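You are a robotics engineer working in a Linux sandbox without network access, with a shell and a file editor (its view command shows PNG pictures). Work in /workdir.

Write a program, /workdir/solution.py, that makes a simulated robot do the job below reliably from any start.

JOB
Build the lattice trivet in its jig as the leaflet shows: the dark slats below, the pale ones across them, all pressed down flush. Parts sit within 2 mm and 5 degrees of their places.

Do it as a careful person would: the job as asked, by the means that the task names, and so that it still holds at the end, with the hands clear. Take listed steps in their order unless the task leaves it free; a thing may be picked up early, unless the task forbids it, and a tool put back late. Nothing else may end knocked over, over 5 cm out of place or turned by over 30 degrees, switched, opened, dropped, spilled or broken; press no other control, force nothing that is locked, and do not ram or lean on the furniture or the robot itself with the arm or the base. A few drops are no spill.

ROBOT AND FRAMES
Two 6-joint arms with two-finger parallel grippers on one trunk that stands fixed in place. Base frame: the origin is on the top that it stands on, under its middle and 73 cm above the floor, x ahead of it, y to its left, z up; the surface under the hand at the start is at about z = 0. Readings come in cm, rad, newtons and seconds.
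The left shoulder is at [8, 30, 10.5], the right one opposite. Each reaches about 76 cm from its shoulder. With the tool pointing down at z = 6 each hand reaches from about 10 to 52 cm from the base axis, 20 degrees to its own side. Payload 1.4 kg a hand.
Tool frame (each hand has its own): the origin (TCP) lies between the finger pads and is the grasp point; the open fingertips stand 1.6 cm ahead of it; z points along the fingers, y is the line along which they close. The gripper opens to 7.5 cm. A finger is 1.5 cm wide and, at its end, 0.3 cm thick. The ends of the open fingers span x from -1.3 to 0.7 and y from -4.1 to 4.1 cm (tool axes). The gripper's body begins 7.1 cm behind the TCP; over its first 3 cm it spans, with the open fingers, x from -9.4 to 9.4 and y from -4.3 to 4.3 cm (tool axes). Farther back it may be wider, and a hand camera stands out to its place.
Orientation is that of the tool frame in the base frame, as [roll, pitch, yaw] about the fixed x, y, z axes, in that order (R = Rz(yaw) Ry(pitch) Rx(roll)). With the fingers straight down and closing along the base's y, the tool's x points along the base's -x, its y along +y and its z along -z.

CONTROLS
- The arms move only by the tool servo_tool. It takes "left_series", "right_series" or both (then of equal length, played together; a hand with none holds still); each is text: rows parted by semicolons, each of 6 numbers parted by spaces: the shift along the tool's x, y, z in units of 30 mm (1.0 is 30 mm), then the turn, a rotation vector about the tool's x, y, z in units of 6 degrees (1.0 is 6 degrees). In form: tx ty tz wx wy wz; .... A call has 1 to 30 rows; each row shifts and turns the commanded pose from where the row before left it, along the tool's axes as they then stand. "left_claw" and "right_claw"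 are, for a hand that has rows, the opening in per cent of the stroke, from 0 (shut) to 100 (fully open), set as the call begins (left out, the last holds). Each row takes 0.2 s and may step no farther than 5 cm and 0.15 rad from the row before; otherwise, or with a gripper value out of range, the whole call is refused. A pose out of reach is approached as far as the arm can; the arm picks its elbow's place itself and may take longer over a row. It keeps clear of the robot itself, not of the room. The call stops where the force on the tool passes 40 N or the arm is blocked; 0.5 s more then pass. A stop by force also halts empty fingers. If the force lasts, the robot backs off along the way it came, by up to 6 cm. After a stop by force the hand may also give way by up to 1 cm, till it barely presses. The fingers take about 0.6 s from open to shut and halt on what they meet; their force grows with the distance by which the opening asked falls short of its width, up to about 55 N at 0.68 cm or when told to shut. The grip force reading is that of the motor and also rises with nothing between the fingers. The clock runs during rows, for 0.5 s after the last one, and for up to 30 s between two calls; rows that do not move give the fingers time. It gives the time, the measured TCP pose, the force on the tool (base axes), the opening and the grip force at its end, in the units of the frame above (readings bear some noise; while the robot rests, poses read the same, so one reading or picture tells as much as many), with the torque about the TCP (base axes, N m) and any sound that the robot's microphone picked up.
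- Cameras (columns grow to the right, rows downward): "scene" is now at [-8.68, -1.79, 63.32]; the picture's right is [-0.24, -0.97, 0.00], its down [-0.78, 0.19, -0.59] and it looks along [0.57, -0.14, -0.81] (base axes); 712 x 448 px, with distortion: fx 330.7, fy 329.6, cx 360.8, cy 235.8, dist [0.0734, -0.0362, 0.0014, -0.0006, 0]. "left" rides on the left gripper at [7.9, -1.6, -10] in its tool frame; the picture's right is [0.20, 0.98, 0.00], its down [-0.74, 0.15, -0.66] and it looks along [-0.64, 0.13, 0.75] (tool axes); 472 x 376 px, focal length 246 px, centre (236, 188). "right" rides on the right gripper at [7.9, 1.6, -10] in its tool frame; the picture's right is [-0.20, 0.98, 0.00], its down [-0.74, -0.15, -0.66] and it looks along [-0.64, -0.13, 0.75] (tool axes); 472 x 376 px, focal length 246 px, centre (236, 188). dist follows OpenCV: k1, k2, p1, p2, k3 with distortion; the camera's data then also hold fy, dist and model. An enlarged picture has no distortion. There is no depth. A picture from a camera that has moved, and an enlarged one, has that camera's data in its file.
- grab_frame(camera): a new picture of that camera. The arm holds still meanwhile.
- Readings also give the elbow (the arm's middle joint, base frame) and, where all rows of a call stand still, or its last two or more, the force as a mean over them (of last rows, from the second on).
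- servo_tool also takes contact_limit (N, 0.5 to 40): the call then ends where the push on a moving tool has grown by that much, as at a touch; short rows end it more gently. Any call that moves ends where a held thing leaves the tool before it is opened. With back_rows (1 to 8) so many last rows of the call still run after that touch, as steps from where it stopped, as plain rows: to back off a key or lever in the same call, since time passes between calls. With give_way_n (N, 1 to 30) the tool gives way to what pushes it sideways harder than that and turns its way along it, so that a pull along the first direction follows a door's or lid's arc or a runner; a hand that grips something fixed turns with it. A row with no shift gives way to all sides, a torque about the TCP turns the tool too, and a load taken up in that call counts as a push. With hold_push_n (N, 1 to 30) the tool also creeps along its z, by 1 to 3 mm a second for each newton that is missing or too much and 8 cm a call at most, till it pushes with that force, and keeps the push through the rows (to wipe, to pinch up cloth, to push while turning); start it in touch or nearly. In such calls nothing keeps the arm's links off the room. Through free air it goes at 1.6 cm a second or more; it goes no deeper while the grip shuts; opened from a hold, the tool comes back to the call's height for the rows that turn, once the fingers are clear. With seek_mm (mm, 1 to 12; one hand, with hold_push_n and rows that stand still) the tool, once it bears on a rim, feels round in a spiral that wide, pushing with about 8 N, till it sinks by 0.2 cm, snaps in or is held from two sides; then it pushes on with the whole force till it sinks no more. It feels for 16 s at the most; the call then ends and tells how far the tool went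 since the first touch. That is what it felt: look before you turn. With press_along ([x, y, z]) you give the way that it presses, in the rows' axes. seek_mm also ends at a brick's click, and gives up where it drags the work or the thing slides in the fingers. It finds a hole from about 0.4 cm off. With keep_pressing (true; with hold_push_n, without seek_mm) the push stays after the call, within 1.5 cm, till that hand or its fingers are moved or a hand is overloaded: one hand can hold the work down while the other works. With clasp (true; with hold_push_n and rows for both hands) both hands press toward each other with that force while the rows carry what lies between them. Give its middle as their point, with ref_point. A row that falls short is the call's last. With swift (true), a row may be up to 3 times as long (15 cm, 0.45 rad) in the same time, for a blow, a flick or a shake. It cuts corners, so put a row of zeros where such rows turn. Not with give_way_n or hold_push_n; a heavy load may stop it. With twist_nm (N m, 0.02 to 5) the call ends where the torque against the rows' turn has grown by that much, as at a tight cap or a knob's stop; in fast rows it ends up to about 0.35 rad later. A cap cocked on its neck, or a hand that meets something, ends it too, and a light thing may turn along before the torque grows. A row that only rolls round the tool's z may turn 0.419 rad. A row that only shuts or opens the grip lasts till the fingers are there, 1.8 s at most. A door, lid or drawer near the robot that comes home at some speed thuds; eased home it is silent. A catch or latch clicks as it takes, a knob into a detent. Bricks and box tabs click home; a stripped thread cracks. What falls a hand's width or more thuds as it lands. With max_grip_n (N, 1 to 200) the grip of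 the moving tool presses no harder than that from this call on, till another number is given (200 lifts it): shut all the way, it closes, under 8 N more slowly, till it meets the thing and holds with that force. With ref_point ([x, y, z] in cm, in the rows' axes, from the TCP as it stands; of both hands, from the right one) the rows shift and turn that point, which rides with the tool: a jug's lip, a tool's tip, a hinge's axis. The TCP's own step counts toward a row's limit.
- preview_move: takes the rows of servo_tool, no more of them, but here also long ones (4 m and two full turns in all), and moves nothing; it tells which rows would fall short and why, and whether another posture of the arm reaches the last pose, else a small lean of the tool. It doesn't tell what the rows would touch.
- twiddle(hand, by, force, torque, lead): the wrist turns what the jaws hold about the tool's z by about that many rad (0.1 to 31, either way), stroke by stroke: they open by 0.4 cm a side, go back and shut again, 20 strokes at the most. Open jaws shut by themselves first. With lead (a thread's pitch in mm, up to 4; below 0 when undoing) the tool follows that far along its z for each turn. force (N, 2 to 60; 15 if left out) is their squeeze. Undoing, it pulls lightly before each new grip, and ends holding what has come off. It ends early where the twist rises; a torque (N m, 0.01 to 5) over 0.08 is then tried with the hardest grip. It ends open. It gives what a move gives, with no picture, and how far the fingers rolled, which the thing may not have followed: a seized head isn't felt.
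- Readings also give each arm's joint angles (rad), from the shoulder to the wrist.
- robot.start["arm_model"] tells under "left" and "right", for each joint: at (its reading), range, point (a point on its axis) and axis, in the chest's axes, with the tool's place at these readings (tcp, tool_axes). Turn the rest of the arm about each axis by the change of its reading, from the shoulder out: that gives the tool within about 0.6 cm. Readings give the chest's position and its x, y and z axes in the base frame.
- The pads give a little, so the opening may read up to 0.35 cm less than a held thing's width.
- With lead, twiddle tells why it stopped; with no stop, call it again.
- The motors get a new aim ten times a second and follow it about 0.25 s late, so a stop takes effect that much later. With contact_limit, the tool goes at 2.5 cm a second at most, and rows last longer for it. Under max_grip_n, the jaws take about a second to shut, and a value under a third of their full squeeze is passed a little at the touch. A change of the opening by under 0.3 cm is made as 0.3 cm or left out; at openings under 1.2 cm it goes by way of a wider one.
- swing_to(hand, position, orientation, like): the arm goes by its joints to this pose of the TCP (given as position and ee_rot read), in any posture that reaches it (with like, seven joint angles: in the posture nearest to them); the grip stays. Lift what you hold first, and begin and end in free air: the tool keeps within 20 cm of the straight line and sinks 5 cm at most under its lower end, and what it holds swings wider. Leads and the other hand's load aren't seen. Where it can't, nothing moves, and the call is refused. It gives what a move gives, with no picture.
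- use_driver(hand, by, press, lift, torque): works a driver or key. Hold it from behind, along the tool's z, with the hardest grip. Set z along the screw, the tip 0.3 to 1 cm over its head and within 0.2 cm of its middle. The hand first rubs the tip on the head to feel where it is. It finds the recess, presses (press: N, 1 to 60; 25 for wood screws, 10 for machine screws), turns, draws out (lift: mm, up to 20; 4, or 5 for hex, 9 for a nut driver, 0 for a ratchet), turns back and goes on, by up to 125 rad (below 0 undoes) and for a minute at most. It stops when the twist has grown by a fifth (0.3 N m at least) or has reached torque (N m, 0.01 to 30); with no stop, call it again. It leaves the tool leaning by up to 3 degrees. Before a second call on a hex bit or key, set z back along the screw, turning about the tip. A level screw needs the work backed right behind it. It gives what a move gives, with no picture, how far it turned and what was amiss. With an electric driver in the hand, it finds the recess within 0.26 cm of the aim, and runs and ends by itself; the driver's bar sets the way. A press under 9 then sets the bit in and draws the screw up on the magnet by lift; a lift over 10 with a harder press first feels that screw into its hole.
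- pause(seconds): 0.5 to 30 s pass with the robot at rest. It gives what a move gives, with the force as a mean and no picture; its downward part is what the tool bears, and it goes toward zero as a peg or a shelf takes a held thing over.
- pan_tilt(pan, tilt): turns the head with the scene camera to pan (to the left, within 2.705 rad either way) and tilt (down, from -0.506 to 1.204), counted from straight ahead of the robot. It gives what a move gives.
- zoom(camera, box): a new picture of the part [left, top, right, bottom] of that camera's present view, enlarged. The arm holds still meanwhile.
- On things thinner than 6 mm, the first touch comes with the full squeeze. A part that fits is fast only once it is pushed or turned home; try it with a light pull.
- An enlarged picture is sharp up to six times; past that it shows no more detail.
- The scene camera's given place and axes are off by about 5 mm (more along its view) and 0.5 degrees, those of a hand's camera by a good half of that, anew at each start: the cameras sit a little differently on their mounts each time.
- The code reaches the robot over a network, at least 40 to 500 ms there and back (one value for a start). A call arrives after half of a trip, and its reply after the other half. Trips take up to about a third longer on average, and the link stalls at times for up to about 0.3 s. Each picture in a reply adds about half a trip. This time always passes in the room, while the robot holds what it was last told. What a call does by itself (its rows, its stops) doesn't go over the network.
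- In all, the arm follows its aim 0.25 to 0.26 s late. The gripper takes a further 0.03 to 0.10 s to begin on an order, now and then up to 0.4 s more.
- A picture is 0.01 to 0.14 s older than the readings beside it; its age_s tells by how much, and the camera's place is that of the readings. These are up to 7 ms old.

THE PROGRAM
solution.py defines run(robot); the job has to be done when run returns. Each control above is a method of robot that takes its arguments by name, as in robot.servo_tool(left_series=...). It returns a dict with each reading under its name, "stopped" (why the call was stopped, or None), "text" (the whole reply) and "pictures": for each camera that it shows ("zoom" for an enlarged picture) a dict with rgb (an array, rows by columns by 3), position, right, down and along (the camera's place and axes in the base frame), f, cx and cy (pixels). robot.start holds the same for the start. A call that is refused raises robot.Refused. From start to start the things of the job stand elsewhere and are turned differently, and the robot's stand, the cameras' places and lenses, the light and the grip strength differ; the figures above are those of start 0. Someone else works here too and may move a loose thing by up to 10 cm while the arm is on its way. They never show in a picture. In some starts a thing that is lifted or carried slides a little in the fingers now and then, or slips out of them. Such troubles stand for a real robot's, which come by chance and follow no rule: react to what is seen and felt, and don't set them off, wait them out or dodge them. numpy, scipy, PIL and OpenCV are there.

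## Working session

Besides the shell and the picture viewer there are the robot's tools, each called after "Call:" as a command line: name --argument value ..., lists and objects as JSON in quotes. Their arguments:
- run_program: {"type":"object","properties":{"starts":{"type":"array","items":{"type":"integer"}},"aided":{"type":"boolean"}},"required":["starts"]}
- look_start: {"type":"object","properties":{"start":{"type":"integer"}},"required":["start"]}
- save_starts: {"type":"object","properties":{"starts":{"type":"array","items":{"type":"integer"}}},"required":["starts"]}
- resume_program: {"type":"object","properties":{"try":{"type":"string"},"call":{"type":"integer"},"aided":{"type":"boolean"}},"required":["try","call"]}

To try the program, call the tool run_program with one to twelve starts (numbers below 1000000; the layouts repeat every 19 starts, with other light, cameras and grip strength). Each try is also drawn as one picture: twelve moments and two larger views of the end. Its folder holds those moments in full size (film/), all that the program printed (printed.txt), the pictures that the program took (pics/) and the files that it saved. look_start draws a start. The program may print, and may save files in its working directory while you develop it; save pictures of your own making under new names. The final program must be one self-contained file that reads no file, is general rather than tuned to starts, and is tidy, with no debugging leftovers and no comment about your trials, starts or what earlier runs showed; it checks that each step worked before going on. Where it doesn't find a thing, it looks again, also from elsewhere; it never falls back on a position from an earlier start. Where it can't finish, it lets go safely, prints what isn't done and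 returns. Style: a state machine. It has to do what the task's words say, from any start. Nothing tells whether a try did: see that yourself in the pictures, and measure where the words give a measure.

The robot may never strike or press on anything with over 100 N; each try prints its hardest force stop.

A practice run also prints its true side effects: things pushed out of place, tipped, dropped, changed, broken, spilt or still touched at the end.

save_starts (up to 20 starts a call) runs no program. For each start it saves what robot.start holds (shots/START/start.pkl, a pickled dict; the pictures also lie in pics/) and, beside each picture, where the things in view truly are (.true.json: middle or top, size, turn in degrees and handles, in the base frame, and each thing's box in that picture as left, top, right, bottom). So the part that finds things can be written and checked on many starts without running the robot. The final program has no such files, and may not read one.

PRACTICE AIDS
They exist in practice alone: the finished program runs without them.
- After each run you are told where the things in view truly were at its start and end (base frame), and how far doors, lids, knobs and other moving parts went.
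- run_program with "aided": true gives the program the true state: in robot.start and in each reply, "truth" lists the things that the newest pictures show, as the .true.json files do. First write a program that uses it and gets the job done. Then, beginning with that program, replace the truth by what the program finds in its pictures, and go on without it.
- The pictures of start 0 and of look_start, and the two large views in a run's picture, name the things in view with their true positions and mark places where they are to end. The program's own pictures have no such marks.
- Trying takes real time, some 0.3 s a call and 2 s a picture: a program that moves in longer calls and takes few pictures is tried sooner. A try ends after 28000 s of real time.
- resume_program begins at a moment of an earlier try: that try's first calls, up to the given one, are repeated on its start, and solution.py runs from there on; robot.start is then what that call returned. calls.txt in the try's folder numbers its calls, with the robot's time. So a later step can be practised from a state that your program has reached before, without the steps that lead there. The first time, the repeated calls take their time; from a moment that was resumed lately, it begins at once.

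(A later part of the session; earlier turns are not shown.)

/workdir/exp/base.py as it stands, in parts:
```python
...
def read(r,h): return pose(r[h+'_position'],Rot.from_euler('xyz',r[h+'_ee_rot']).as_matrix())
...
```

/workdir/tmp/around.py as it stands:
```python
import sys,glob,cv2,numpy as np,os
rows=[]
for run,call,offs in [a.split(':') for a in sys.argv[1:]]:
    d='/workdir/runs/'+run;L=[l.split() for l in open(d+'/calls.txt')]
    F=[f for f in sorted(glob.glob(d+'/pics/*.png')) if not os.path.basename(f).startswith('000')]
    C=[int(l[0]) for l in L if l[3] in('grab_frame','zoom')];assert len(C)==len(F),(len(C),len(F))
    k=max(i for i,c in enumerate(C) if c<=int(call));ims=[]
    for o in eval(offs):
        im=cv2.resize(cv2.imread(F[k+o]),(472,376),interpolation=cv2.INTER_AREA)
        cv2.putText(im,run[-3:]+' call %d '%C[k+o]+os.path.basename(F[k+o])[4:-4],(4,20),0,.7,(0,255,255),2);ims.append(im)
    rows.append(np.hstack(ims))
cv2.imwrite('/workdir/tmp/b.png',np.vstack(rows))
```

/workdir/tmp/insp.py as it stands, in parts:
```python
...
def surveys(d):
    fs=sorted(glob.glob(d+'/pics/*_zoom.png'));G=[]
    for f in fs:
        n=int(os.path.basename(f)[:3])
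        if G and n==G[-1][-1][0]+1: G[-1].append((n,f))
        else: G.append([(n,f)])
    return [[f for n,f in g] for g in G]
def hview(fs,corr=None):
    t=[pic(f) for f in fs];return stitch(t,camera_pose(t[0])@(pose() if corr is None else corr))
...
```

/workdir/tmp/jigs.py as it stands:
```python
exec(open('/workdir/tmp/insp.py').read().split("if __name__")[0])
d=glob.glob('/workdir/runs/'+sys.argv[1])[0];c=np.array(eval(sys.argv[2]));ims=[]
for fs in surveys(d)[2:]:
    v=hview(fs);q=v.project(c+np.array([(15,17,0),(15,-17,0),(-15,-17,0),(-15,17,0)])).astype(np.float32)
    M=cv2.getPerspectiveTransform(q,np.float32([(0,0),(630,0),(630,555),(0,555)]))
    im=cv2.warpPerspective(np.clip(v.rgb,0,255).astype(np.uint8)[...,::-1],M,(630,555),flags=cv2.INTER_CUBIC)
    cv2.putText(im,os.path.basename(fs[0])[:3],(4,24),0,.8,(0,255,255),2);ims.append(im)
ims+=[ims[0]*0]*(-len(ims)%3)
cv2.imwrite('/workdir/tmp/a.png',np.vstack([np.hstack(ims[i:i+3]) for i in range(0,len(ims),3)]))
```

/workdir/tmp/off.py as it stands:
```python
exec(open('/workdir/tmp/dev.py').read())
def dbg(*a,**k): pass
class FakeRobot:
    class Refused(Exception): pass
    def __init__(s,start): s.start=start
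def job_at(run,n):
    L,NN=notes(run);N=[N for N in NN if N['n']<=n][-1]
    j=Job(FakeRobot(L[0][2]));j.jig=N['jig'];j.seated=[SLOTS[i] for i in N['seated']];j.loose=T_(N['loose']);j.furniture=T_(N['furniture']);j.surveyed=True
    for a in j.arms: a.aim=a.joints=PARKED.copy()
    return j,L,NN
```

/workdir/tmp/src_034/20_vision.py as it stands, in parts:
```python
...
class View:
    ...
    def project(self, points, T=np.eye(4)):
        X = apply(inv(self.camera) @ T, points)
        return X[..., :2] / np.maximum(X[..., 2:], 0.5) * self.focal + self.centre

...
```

```bash
cd /workdir && python3 tmp/around.py 034_start223:376:-1,0,1,2 034_start223:385:0,1,4,8 034_start223:420:0,1,2,3 034_start223:432:0,1,2,3 && cp tmp/b.png tmp/c.png && python3 tmp/around.py 034_start223:451:0,1,2,3 034_start223:478:0,1,2,3 034_start223:498:0,1,2,6 034_start223:524:0,1,2,3
```

```text
(no output)
```

View /workdir/tmp/c.png

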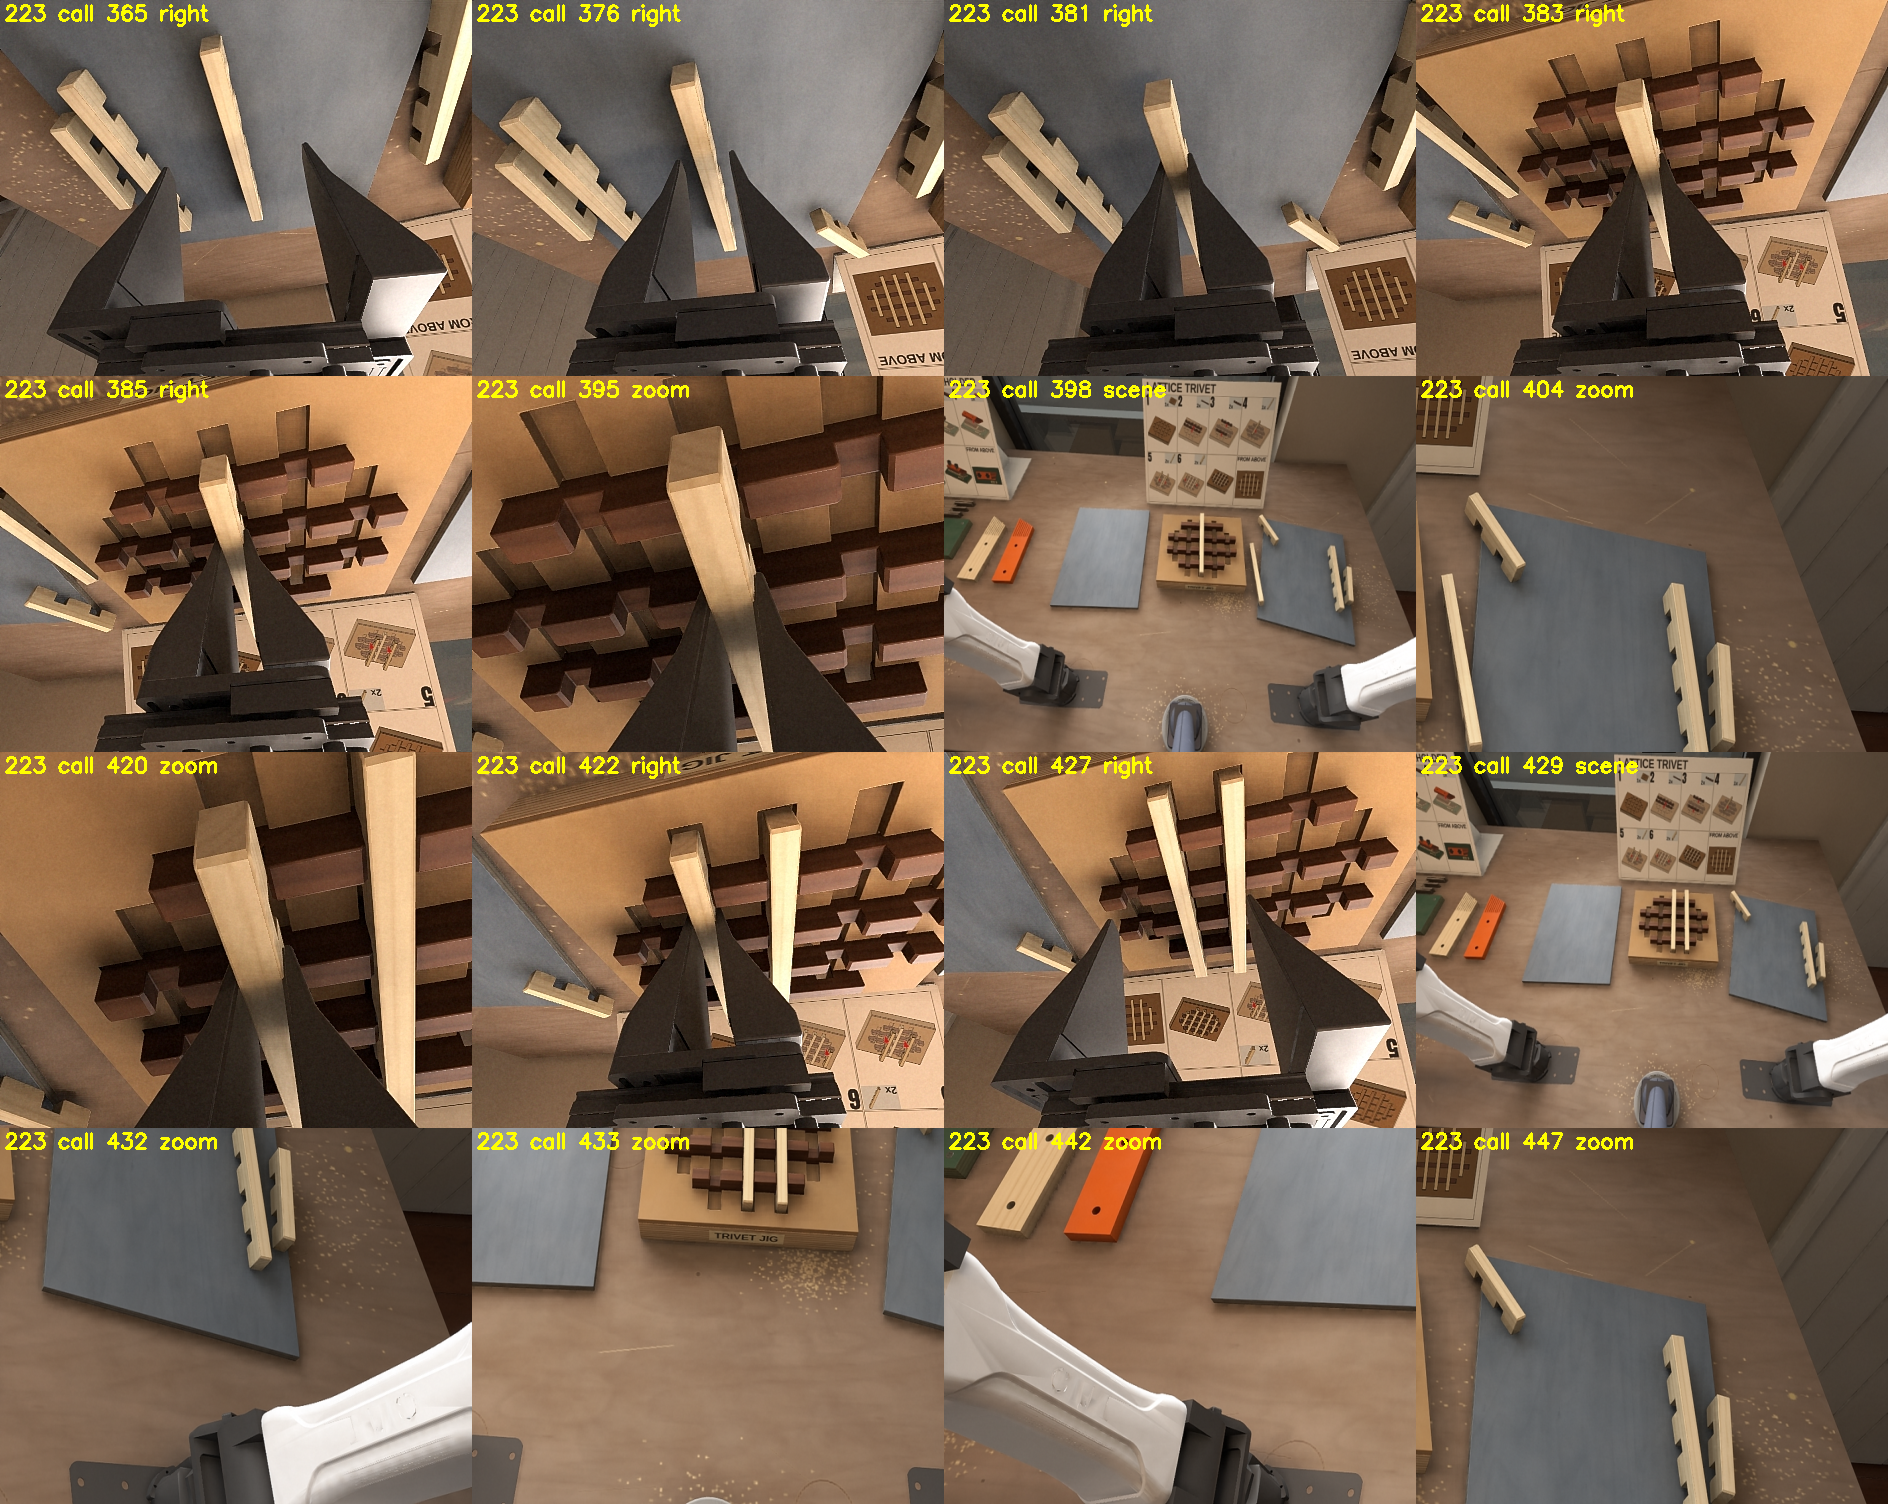

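View /workdir/tmp/b.png

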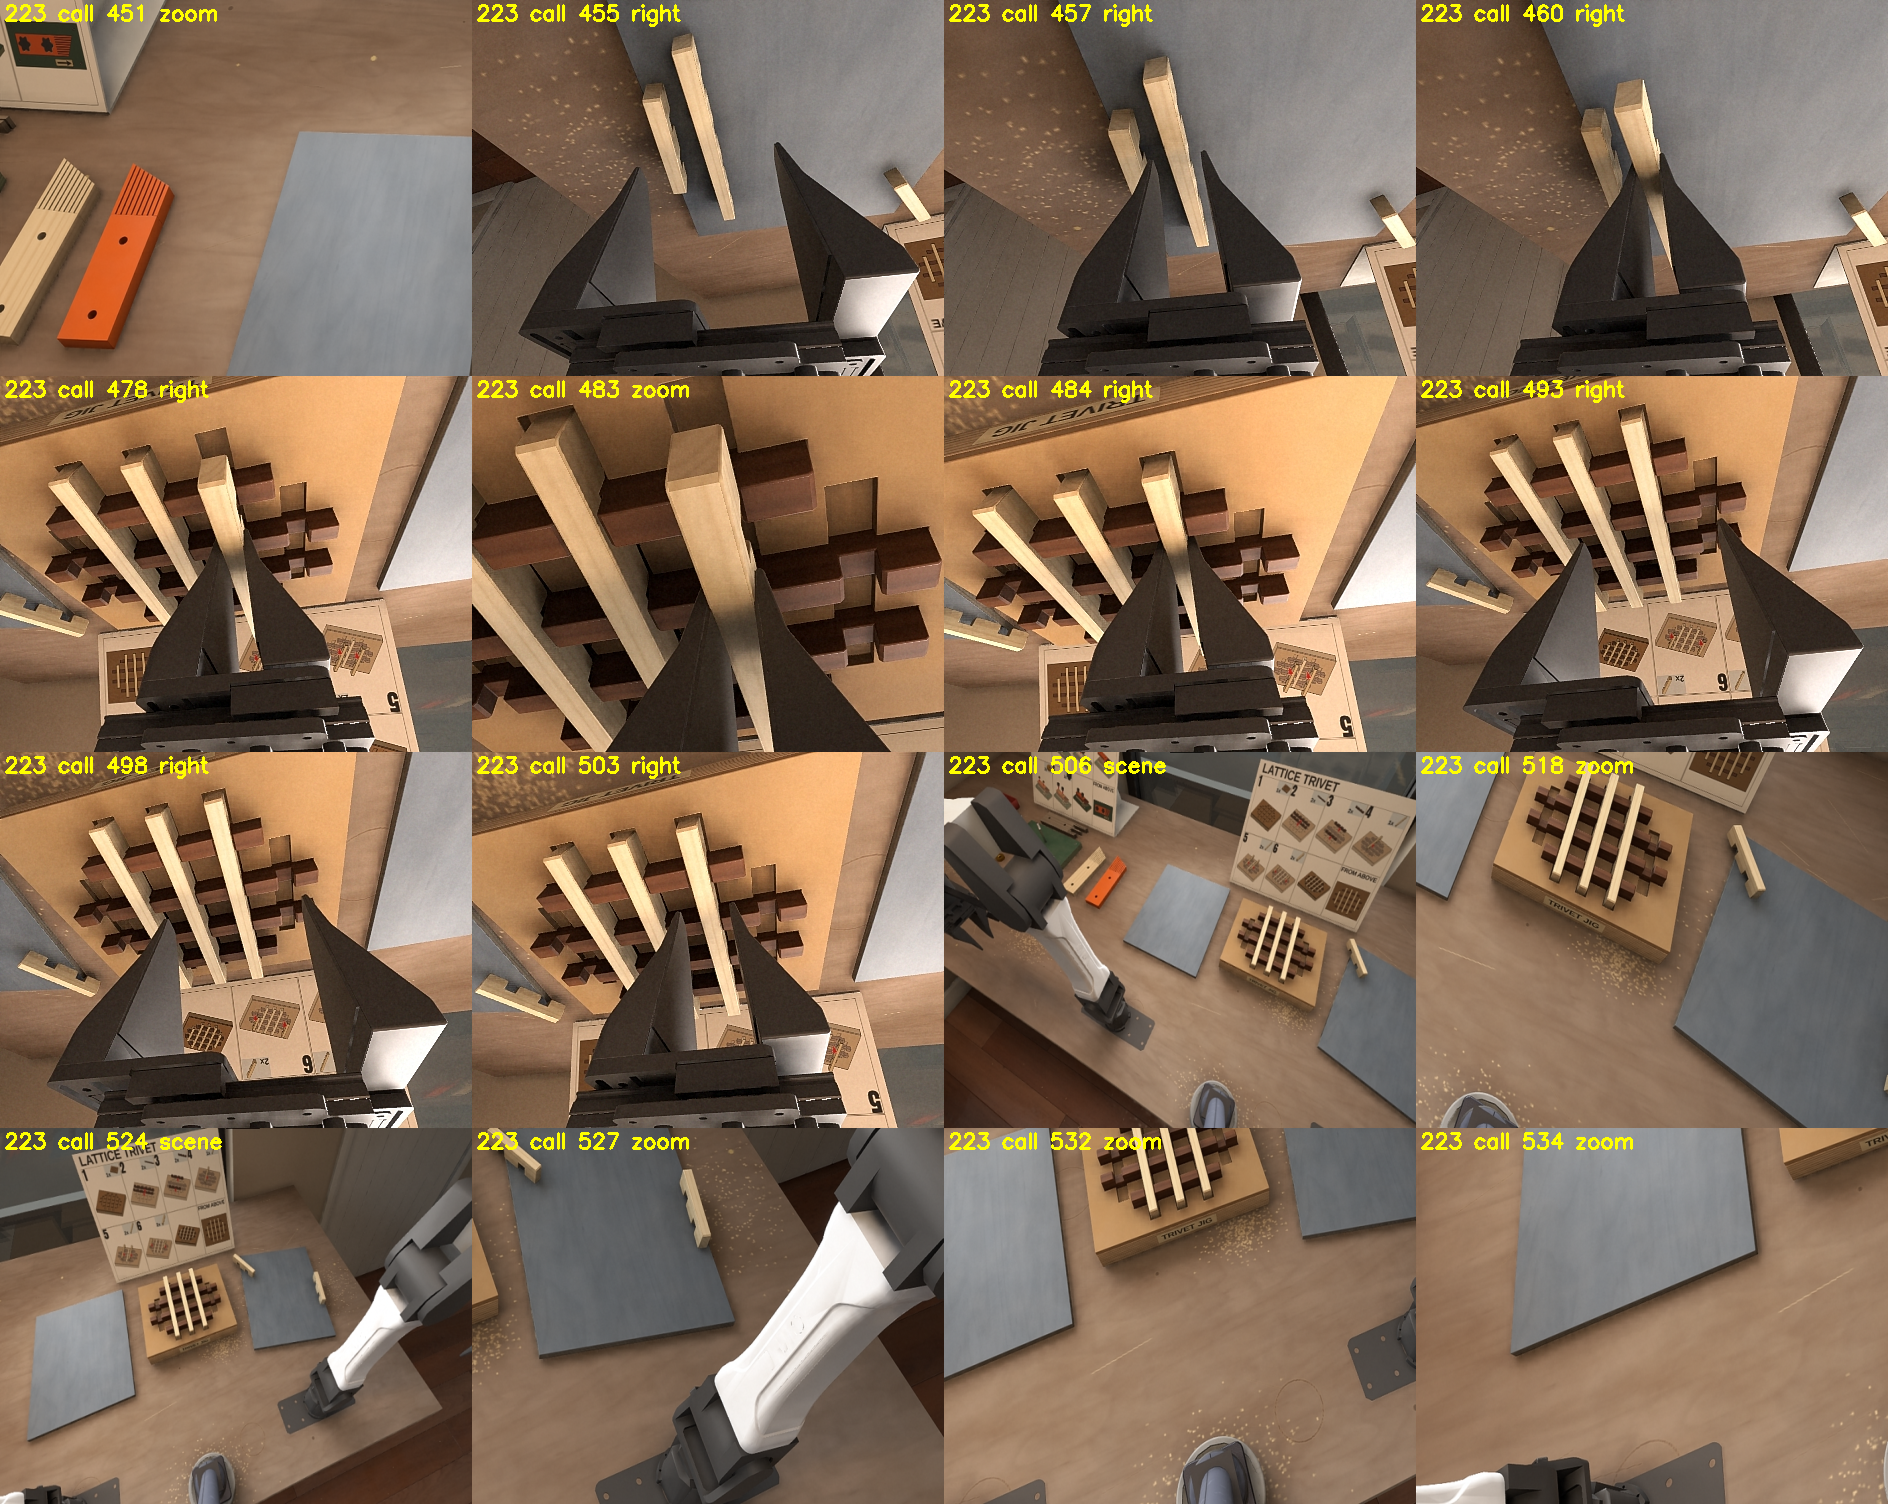

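```bash
cd /workdir && sed -i "s|sorted(glob.glob(d+'/pics/\*.png'))|sorted(glob.glob(d+'/pics/*.png'),key=lambda f:int(os.path.basename(f).split('_')[0]))|" tmp/around.py && python3 tmp/around.py 034_start223:322:1,2,3,10 034_start223:376:0,1,2,3 034_start223:404:0,8,9,10 034_start223:442:0,1,2,3; cat tmp/insp.py
```

```text
exec(open('/workdir/tmp/off.py').read())
import json,os
from multiprocessing import Pool
def pic(f):
    d=json.load(open(f[:-4]+'.json'));d['rgb']=cv2.imread(f)[...,::-1].copy();return d
def surveys(d):
    fs=sorted(glob.glob(d+'/pics/*_zoom.png'));G=[]
    for f in fs:
        n=int(os.path.basename(f)[:3])
        if G and n==G[-1][-1][0]+1: G[-1].append((n,f))
        else: G.append([(n,f)])
    return [[f for n,f in g] for g in G]
def hview(fs,corr=None):
    t=[pic(f) for f in fs];return stitch(t,camera_pose(t[0])@(pose() if corr is None else corr))
CAP=[]
sf=simplest_fit
def simplest_fit(*g): CAP[:]=g; return sf(*g)
if __name__=='__main__':
    d='/workdir/runs/024_start103';S=surveys(d);h=Head(None);jig=None
    for k,fs in enumerate(S):
        seated=[[],[],[],SLOTS[:4],SLOTS,SLOTS][k]
        v=hview(fs,h.correction);f=find_jig(v,seated,jig);jig=h.level(v,f.pose,jig)
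        print(k,'%.2f'%f.quality,jig[:3,3])
        if k>=4:
            for s in SLOTS[4:]:
                f=fit_slot(v,s,jig,assembly(without(list(SLOTS),s),jig))
                print('  ',SLOTS.index(s),is_seated(f,s,jig))
                for g in CAP:
                    for f in g: print('       %.2f/%d'%f[1:],end_offsets(s.kind,f.pose,jig@s.pose).ravel())
```

View /workdir/tmp/b.png

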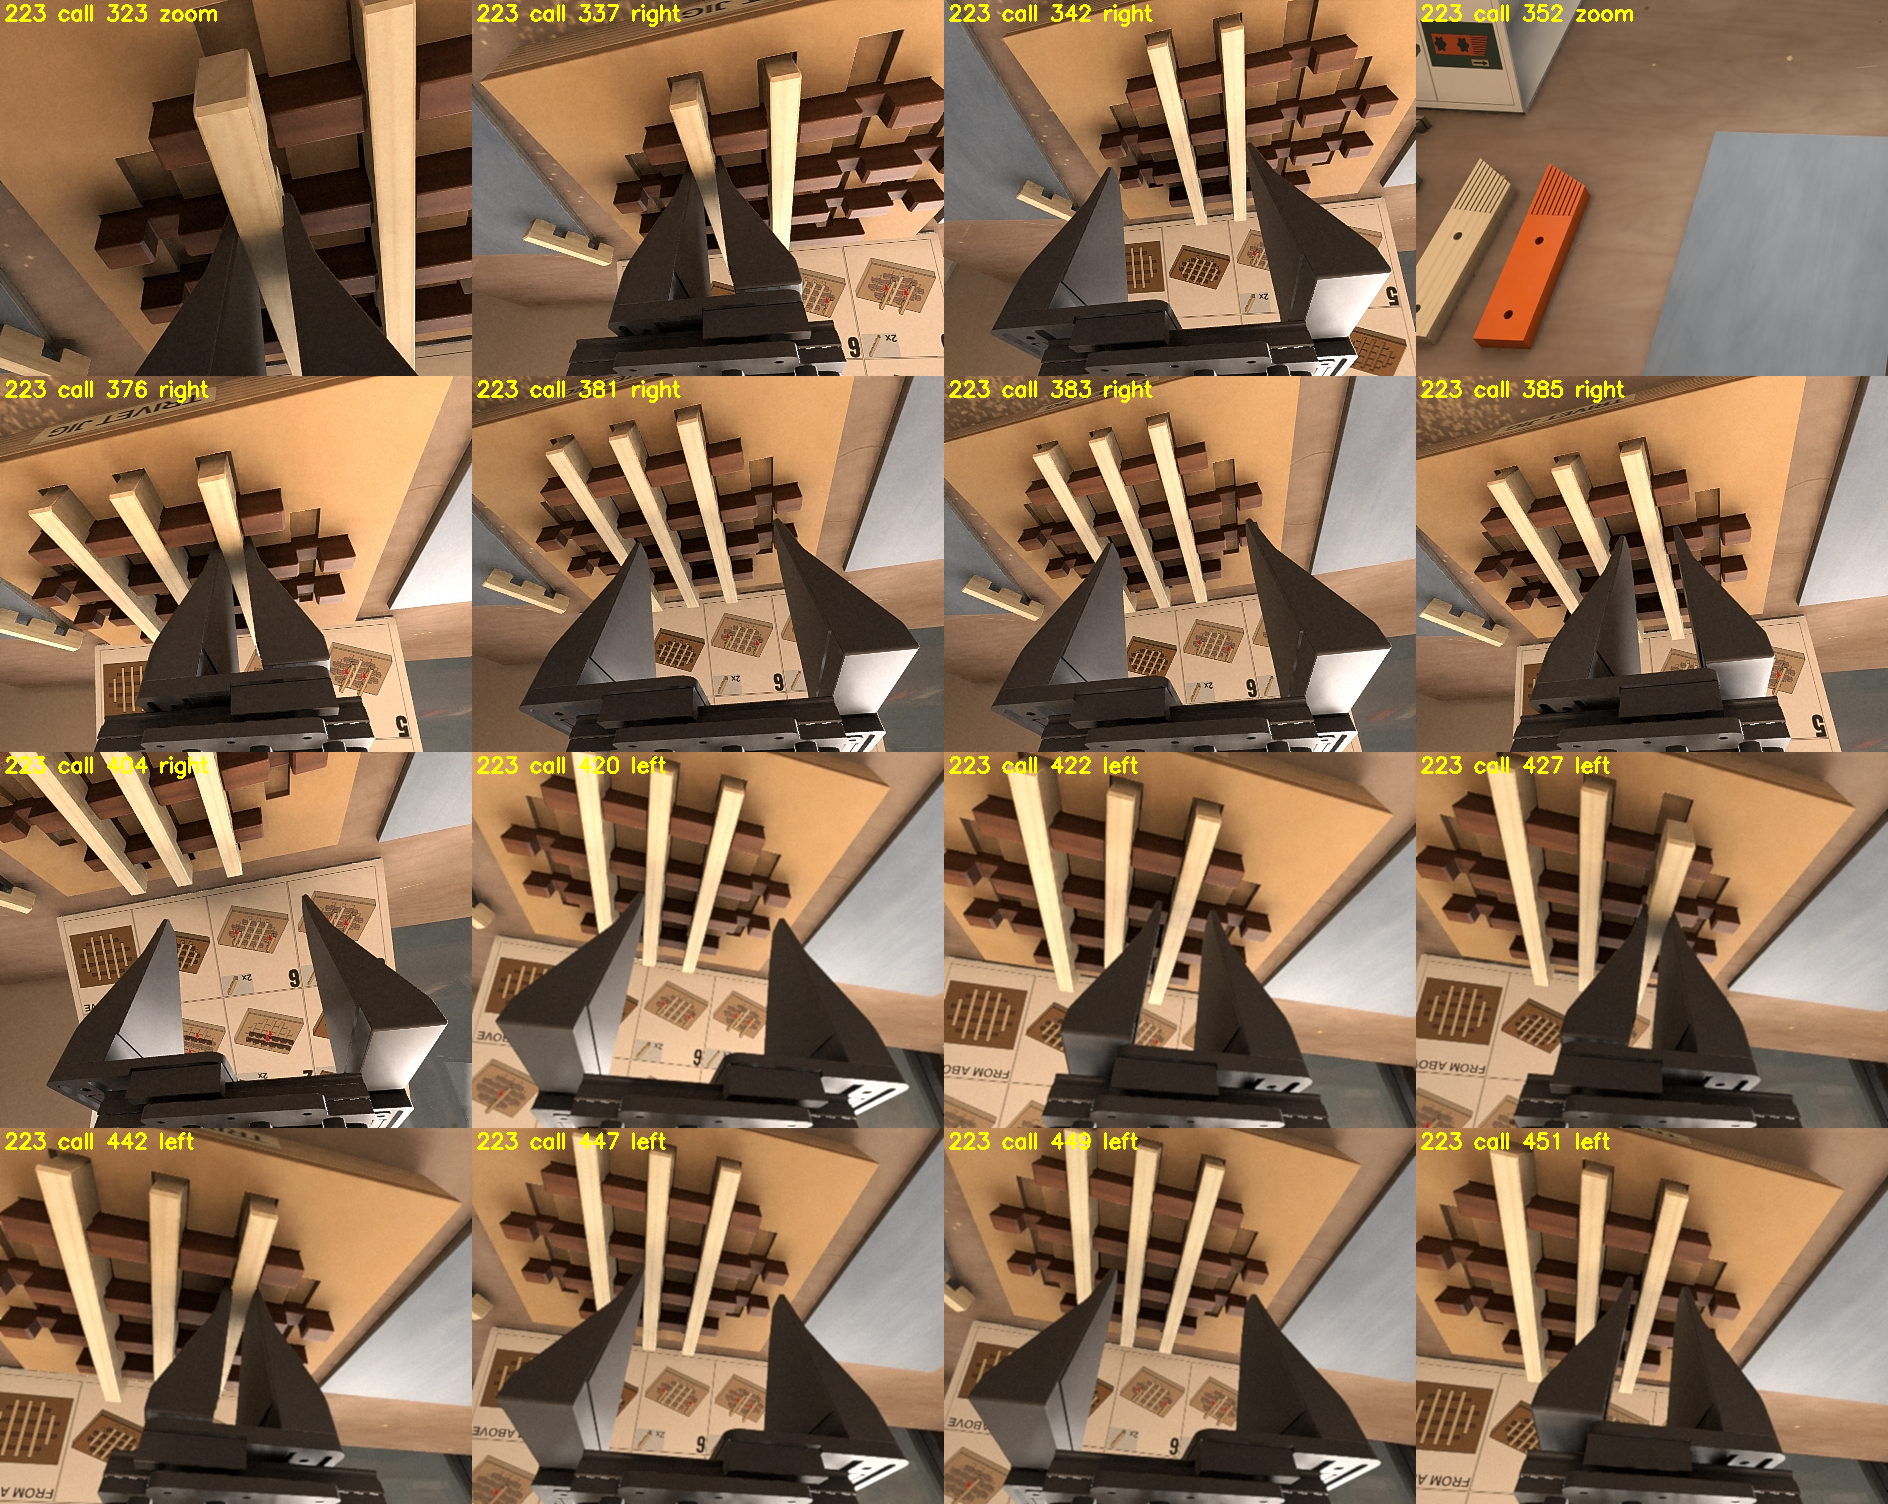

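```bash
cd /workdir && python3 - <<'E'
s=open('tmp/insp.py').read()
s=s.replace("fs=sorted(glob.glob(d+'/pics/*_zoom.png'));G=[]","num=lambda f:int(os.path.basename(f).split('_')[0]);fs=sorted(glob.glob(d+'/pics/*_zoom.png'),key=num);G=[]").replace("n=int(os.path.basename(f)[:3])","n=num(f)").replace("for g in G]","for g in G if len(g)>2]")
open('tmp/insp.py','w').write(s)
s=open('tmp/jigs.py').read()
s=s.replace("surveys(d)[2:]","surveys(d)[slice(*eval(sys.argv[3])) if len(sys.argv)>3 else slice(2,None)]")
open('tmp/jigs.py','w').write(s)
E
python3 tmp/jigs.py 034_start223 "(40,-3,4.5)" 3,12
```

```text
(no output)
```

View /workdir/tmp/a.png

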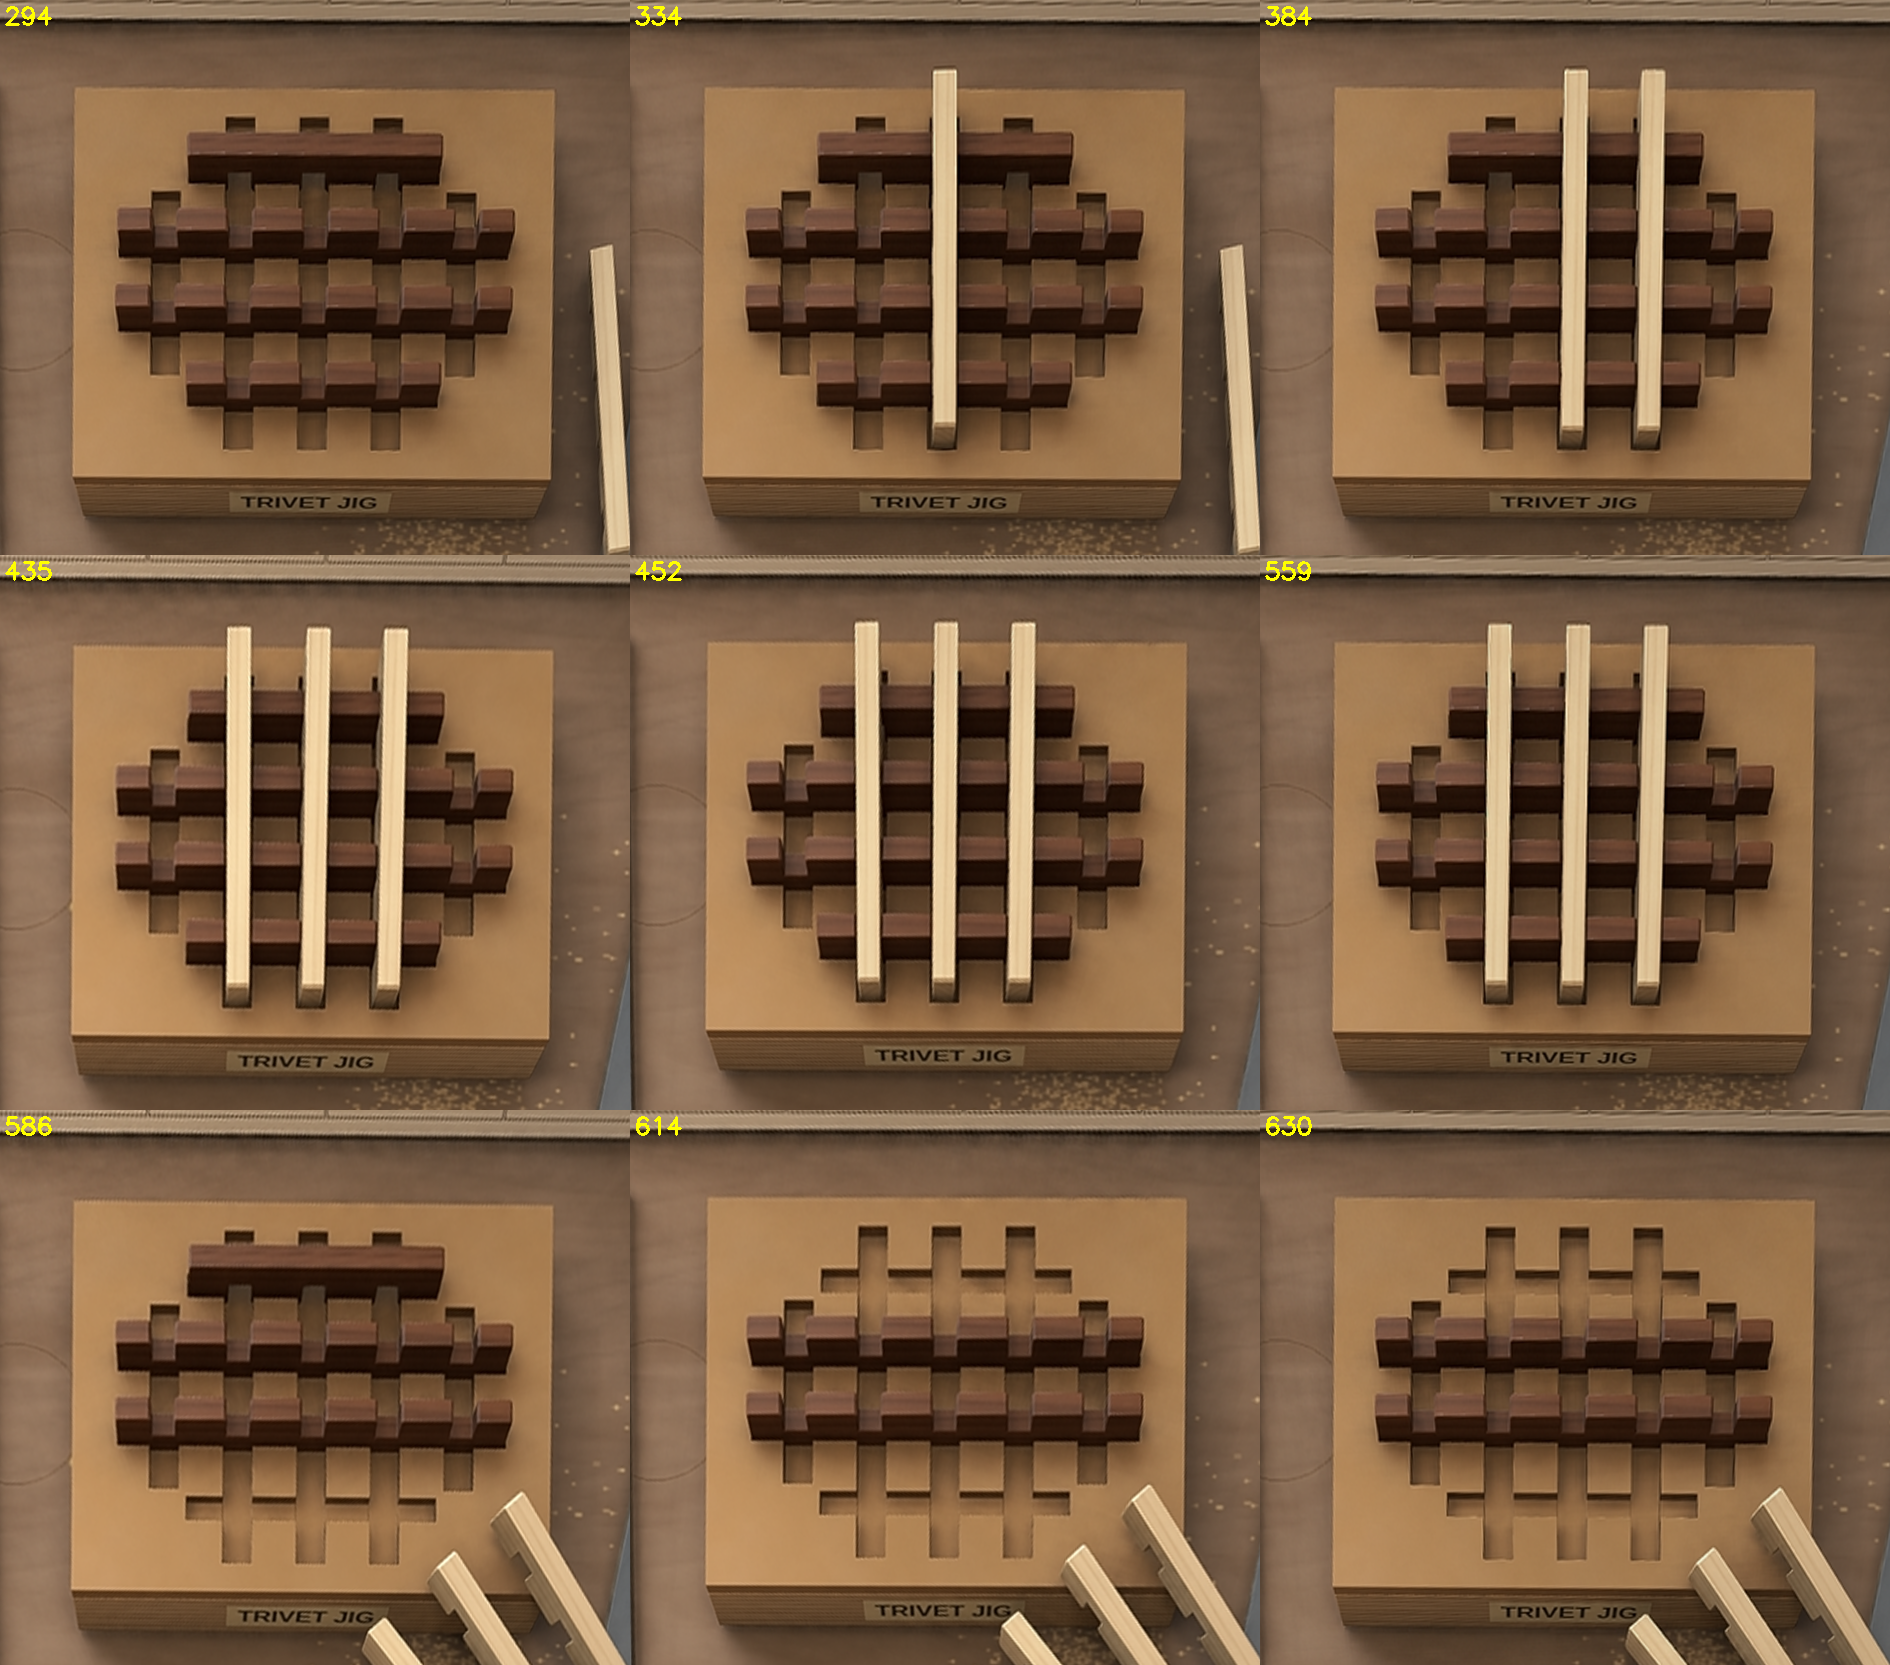

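```bash
cd /workdir && python3 tmp/around.py 034_start223:190:0,1,2,3 034_start223:201:0,1,2,3 034_start223:219:0,1,2,3 034_start223:251:0,1,-2,-1 && python3 - <<'E'
exec(open('/workdir/tmp/insp.py').read().split("if __name__")[0])
ims=[]
for run in('034_start223','031_start204'):
    S=surveys('/workdir/runs/'+run)
    for fs in S[1:3]:
        v=hview(fs);c=v.project(np.array([[35,33,2]]))[0].astype(int)
        ims.append(cv2.resize(np.clip(v.rgb[c[1]-120:c[1]+120,c[0]-120:c[0]+120],0,255).astype(np.uint8)[...,::-1],None,fx=2,fy=2,interpolation=cv2.INTER_CUBIC))
cv2.imwrite('/workdir/tmp/a.png',np.hstack(ims))
E
```

```text
(no output)
```

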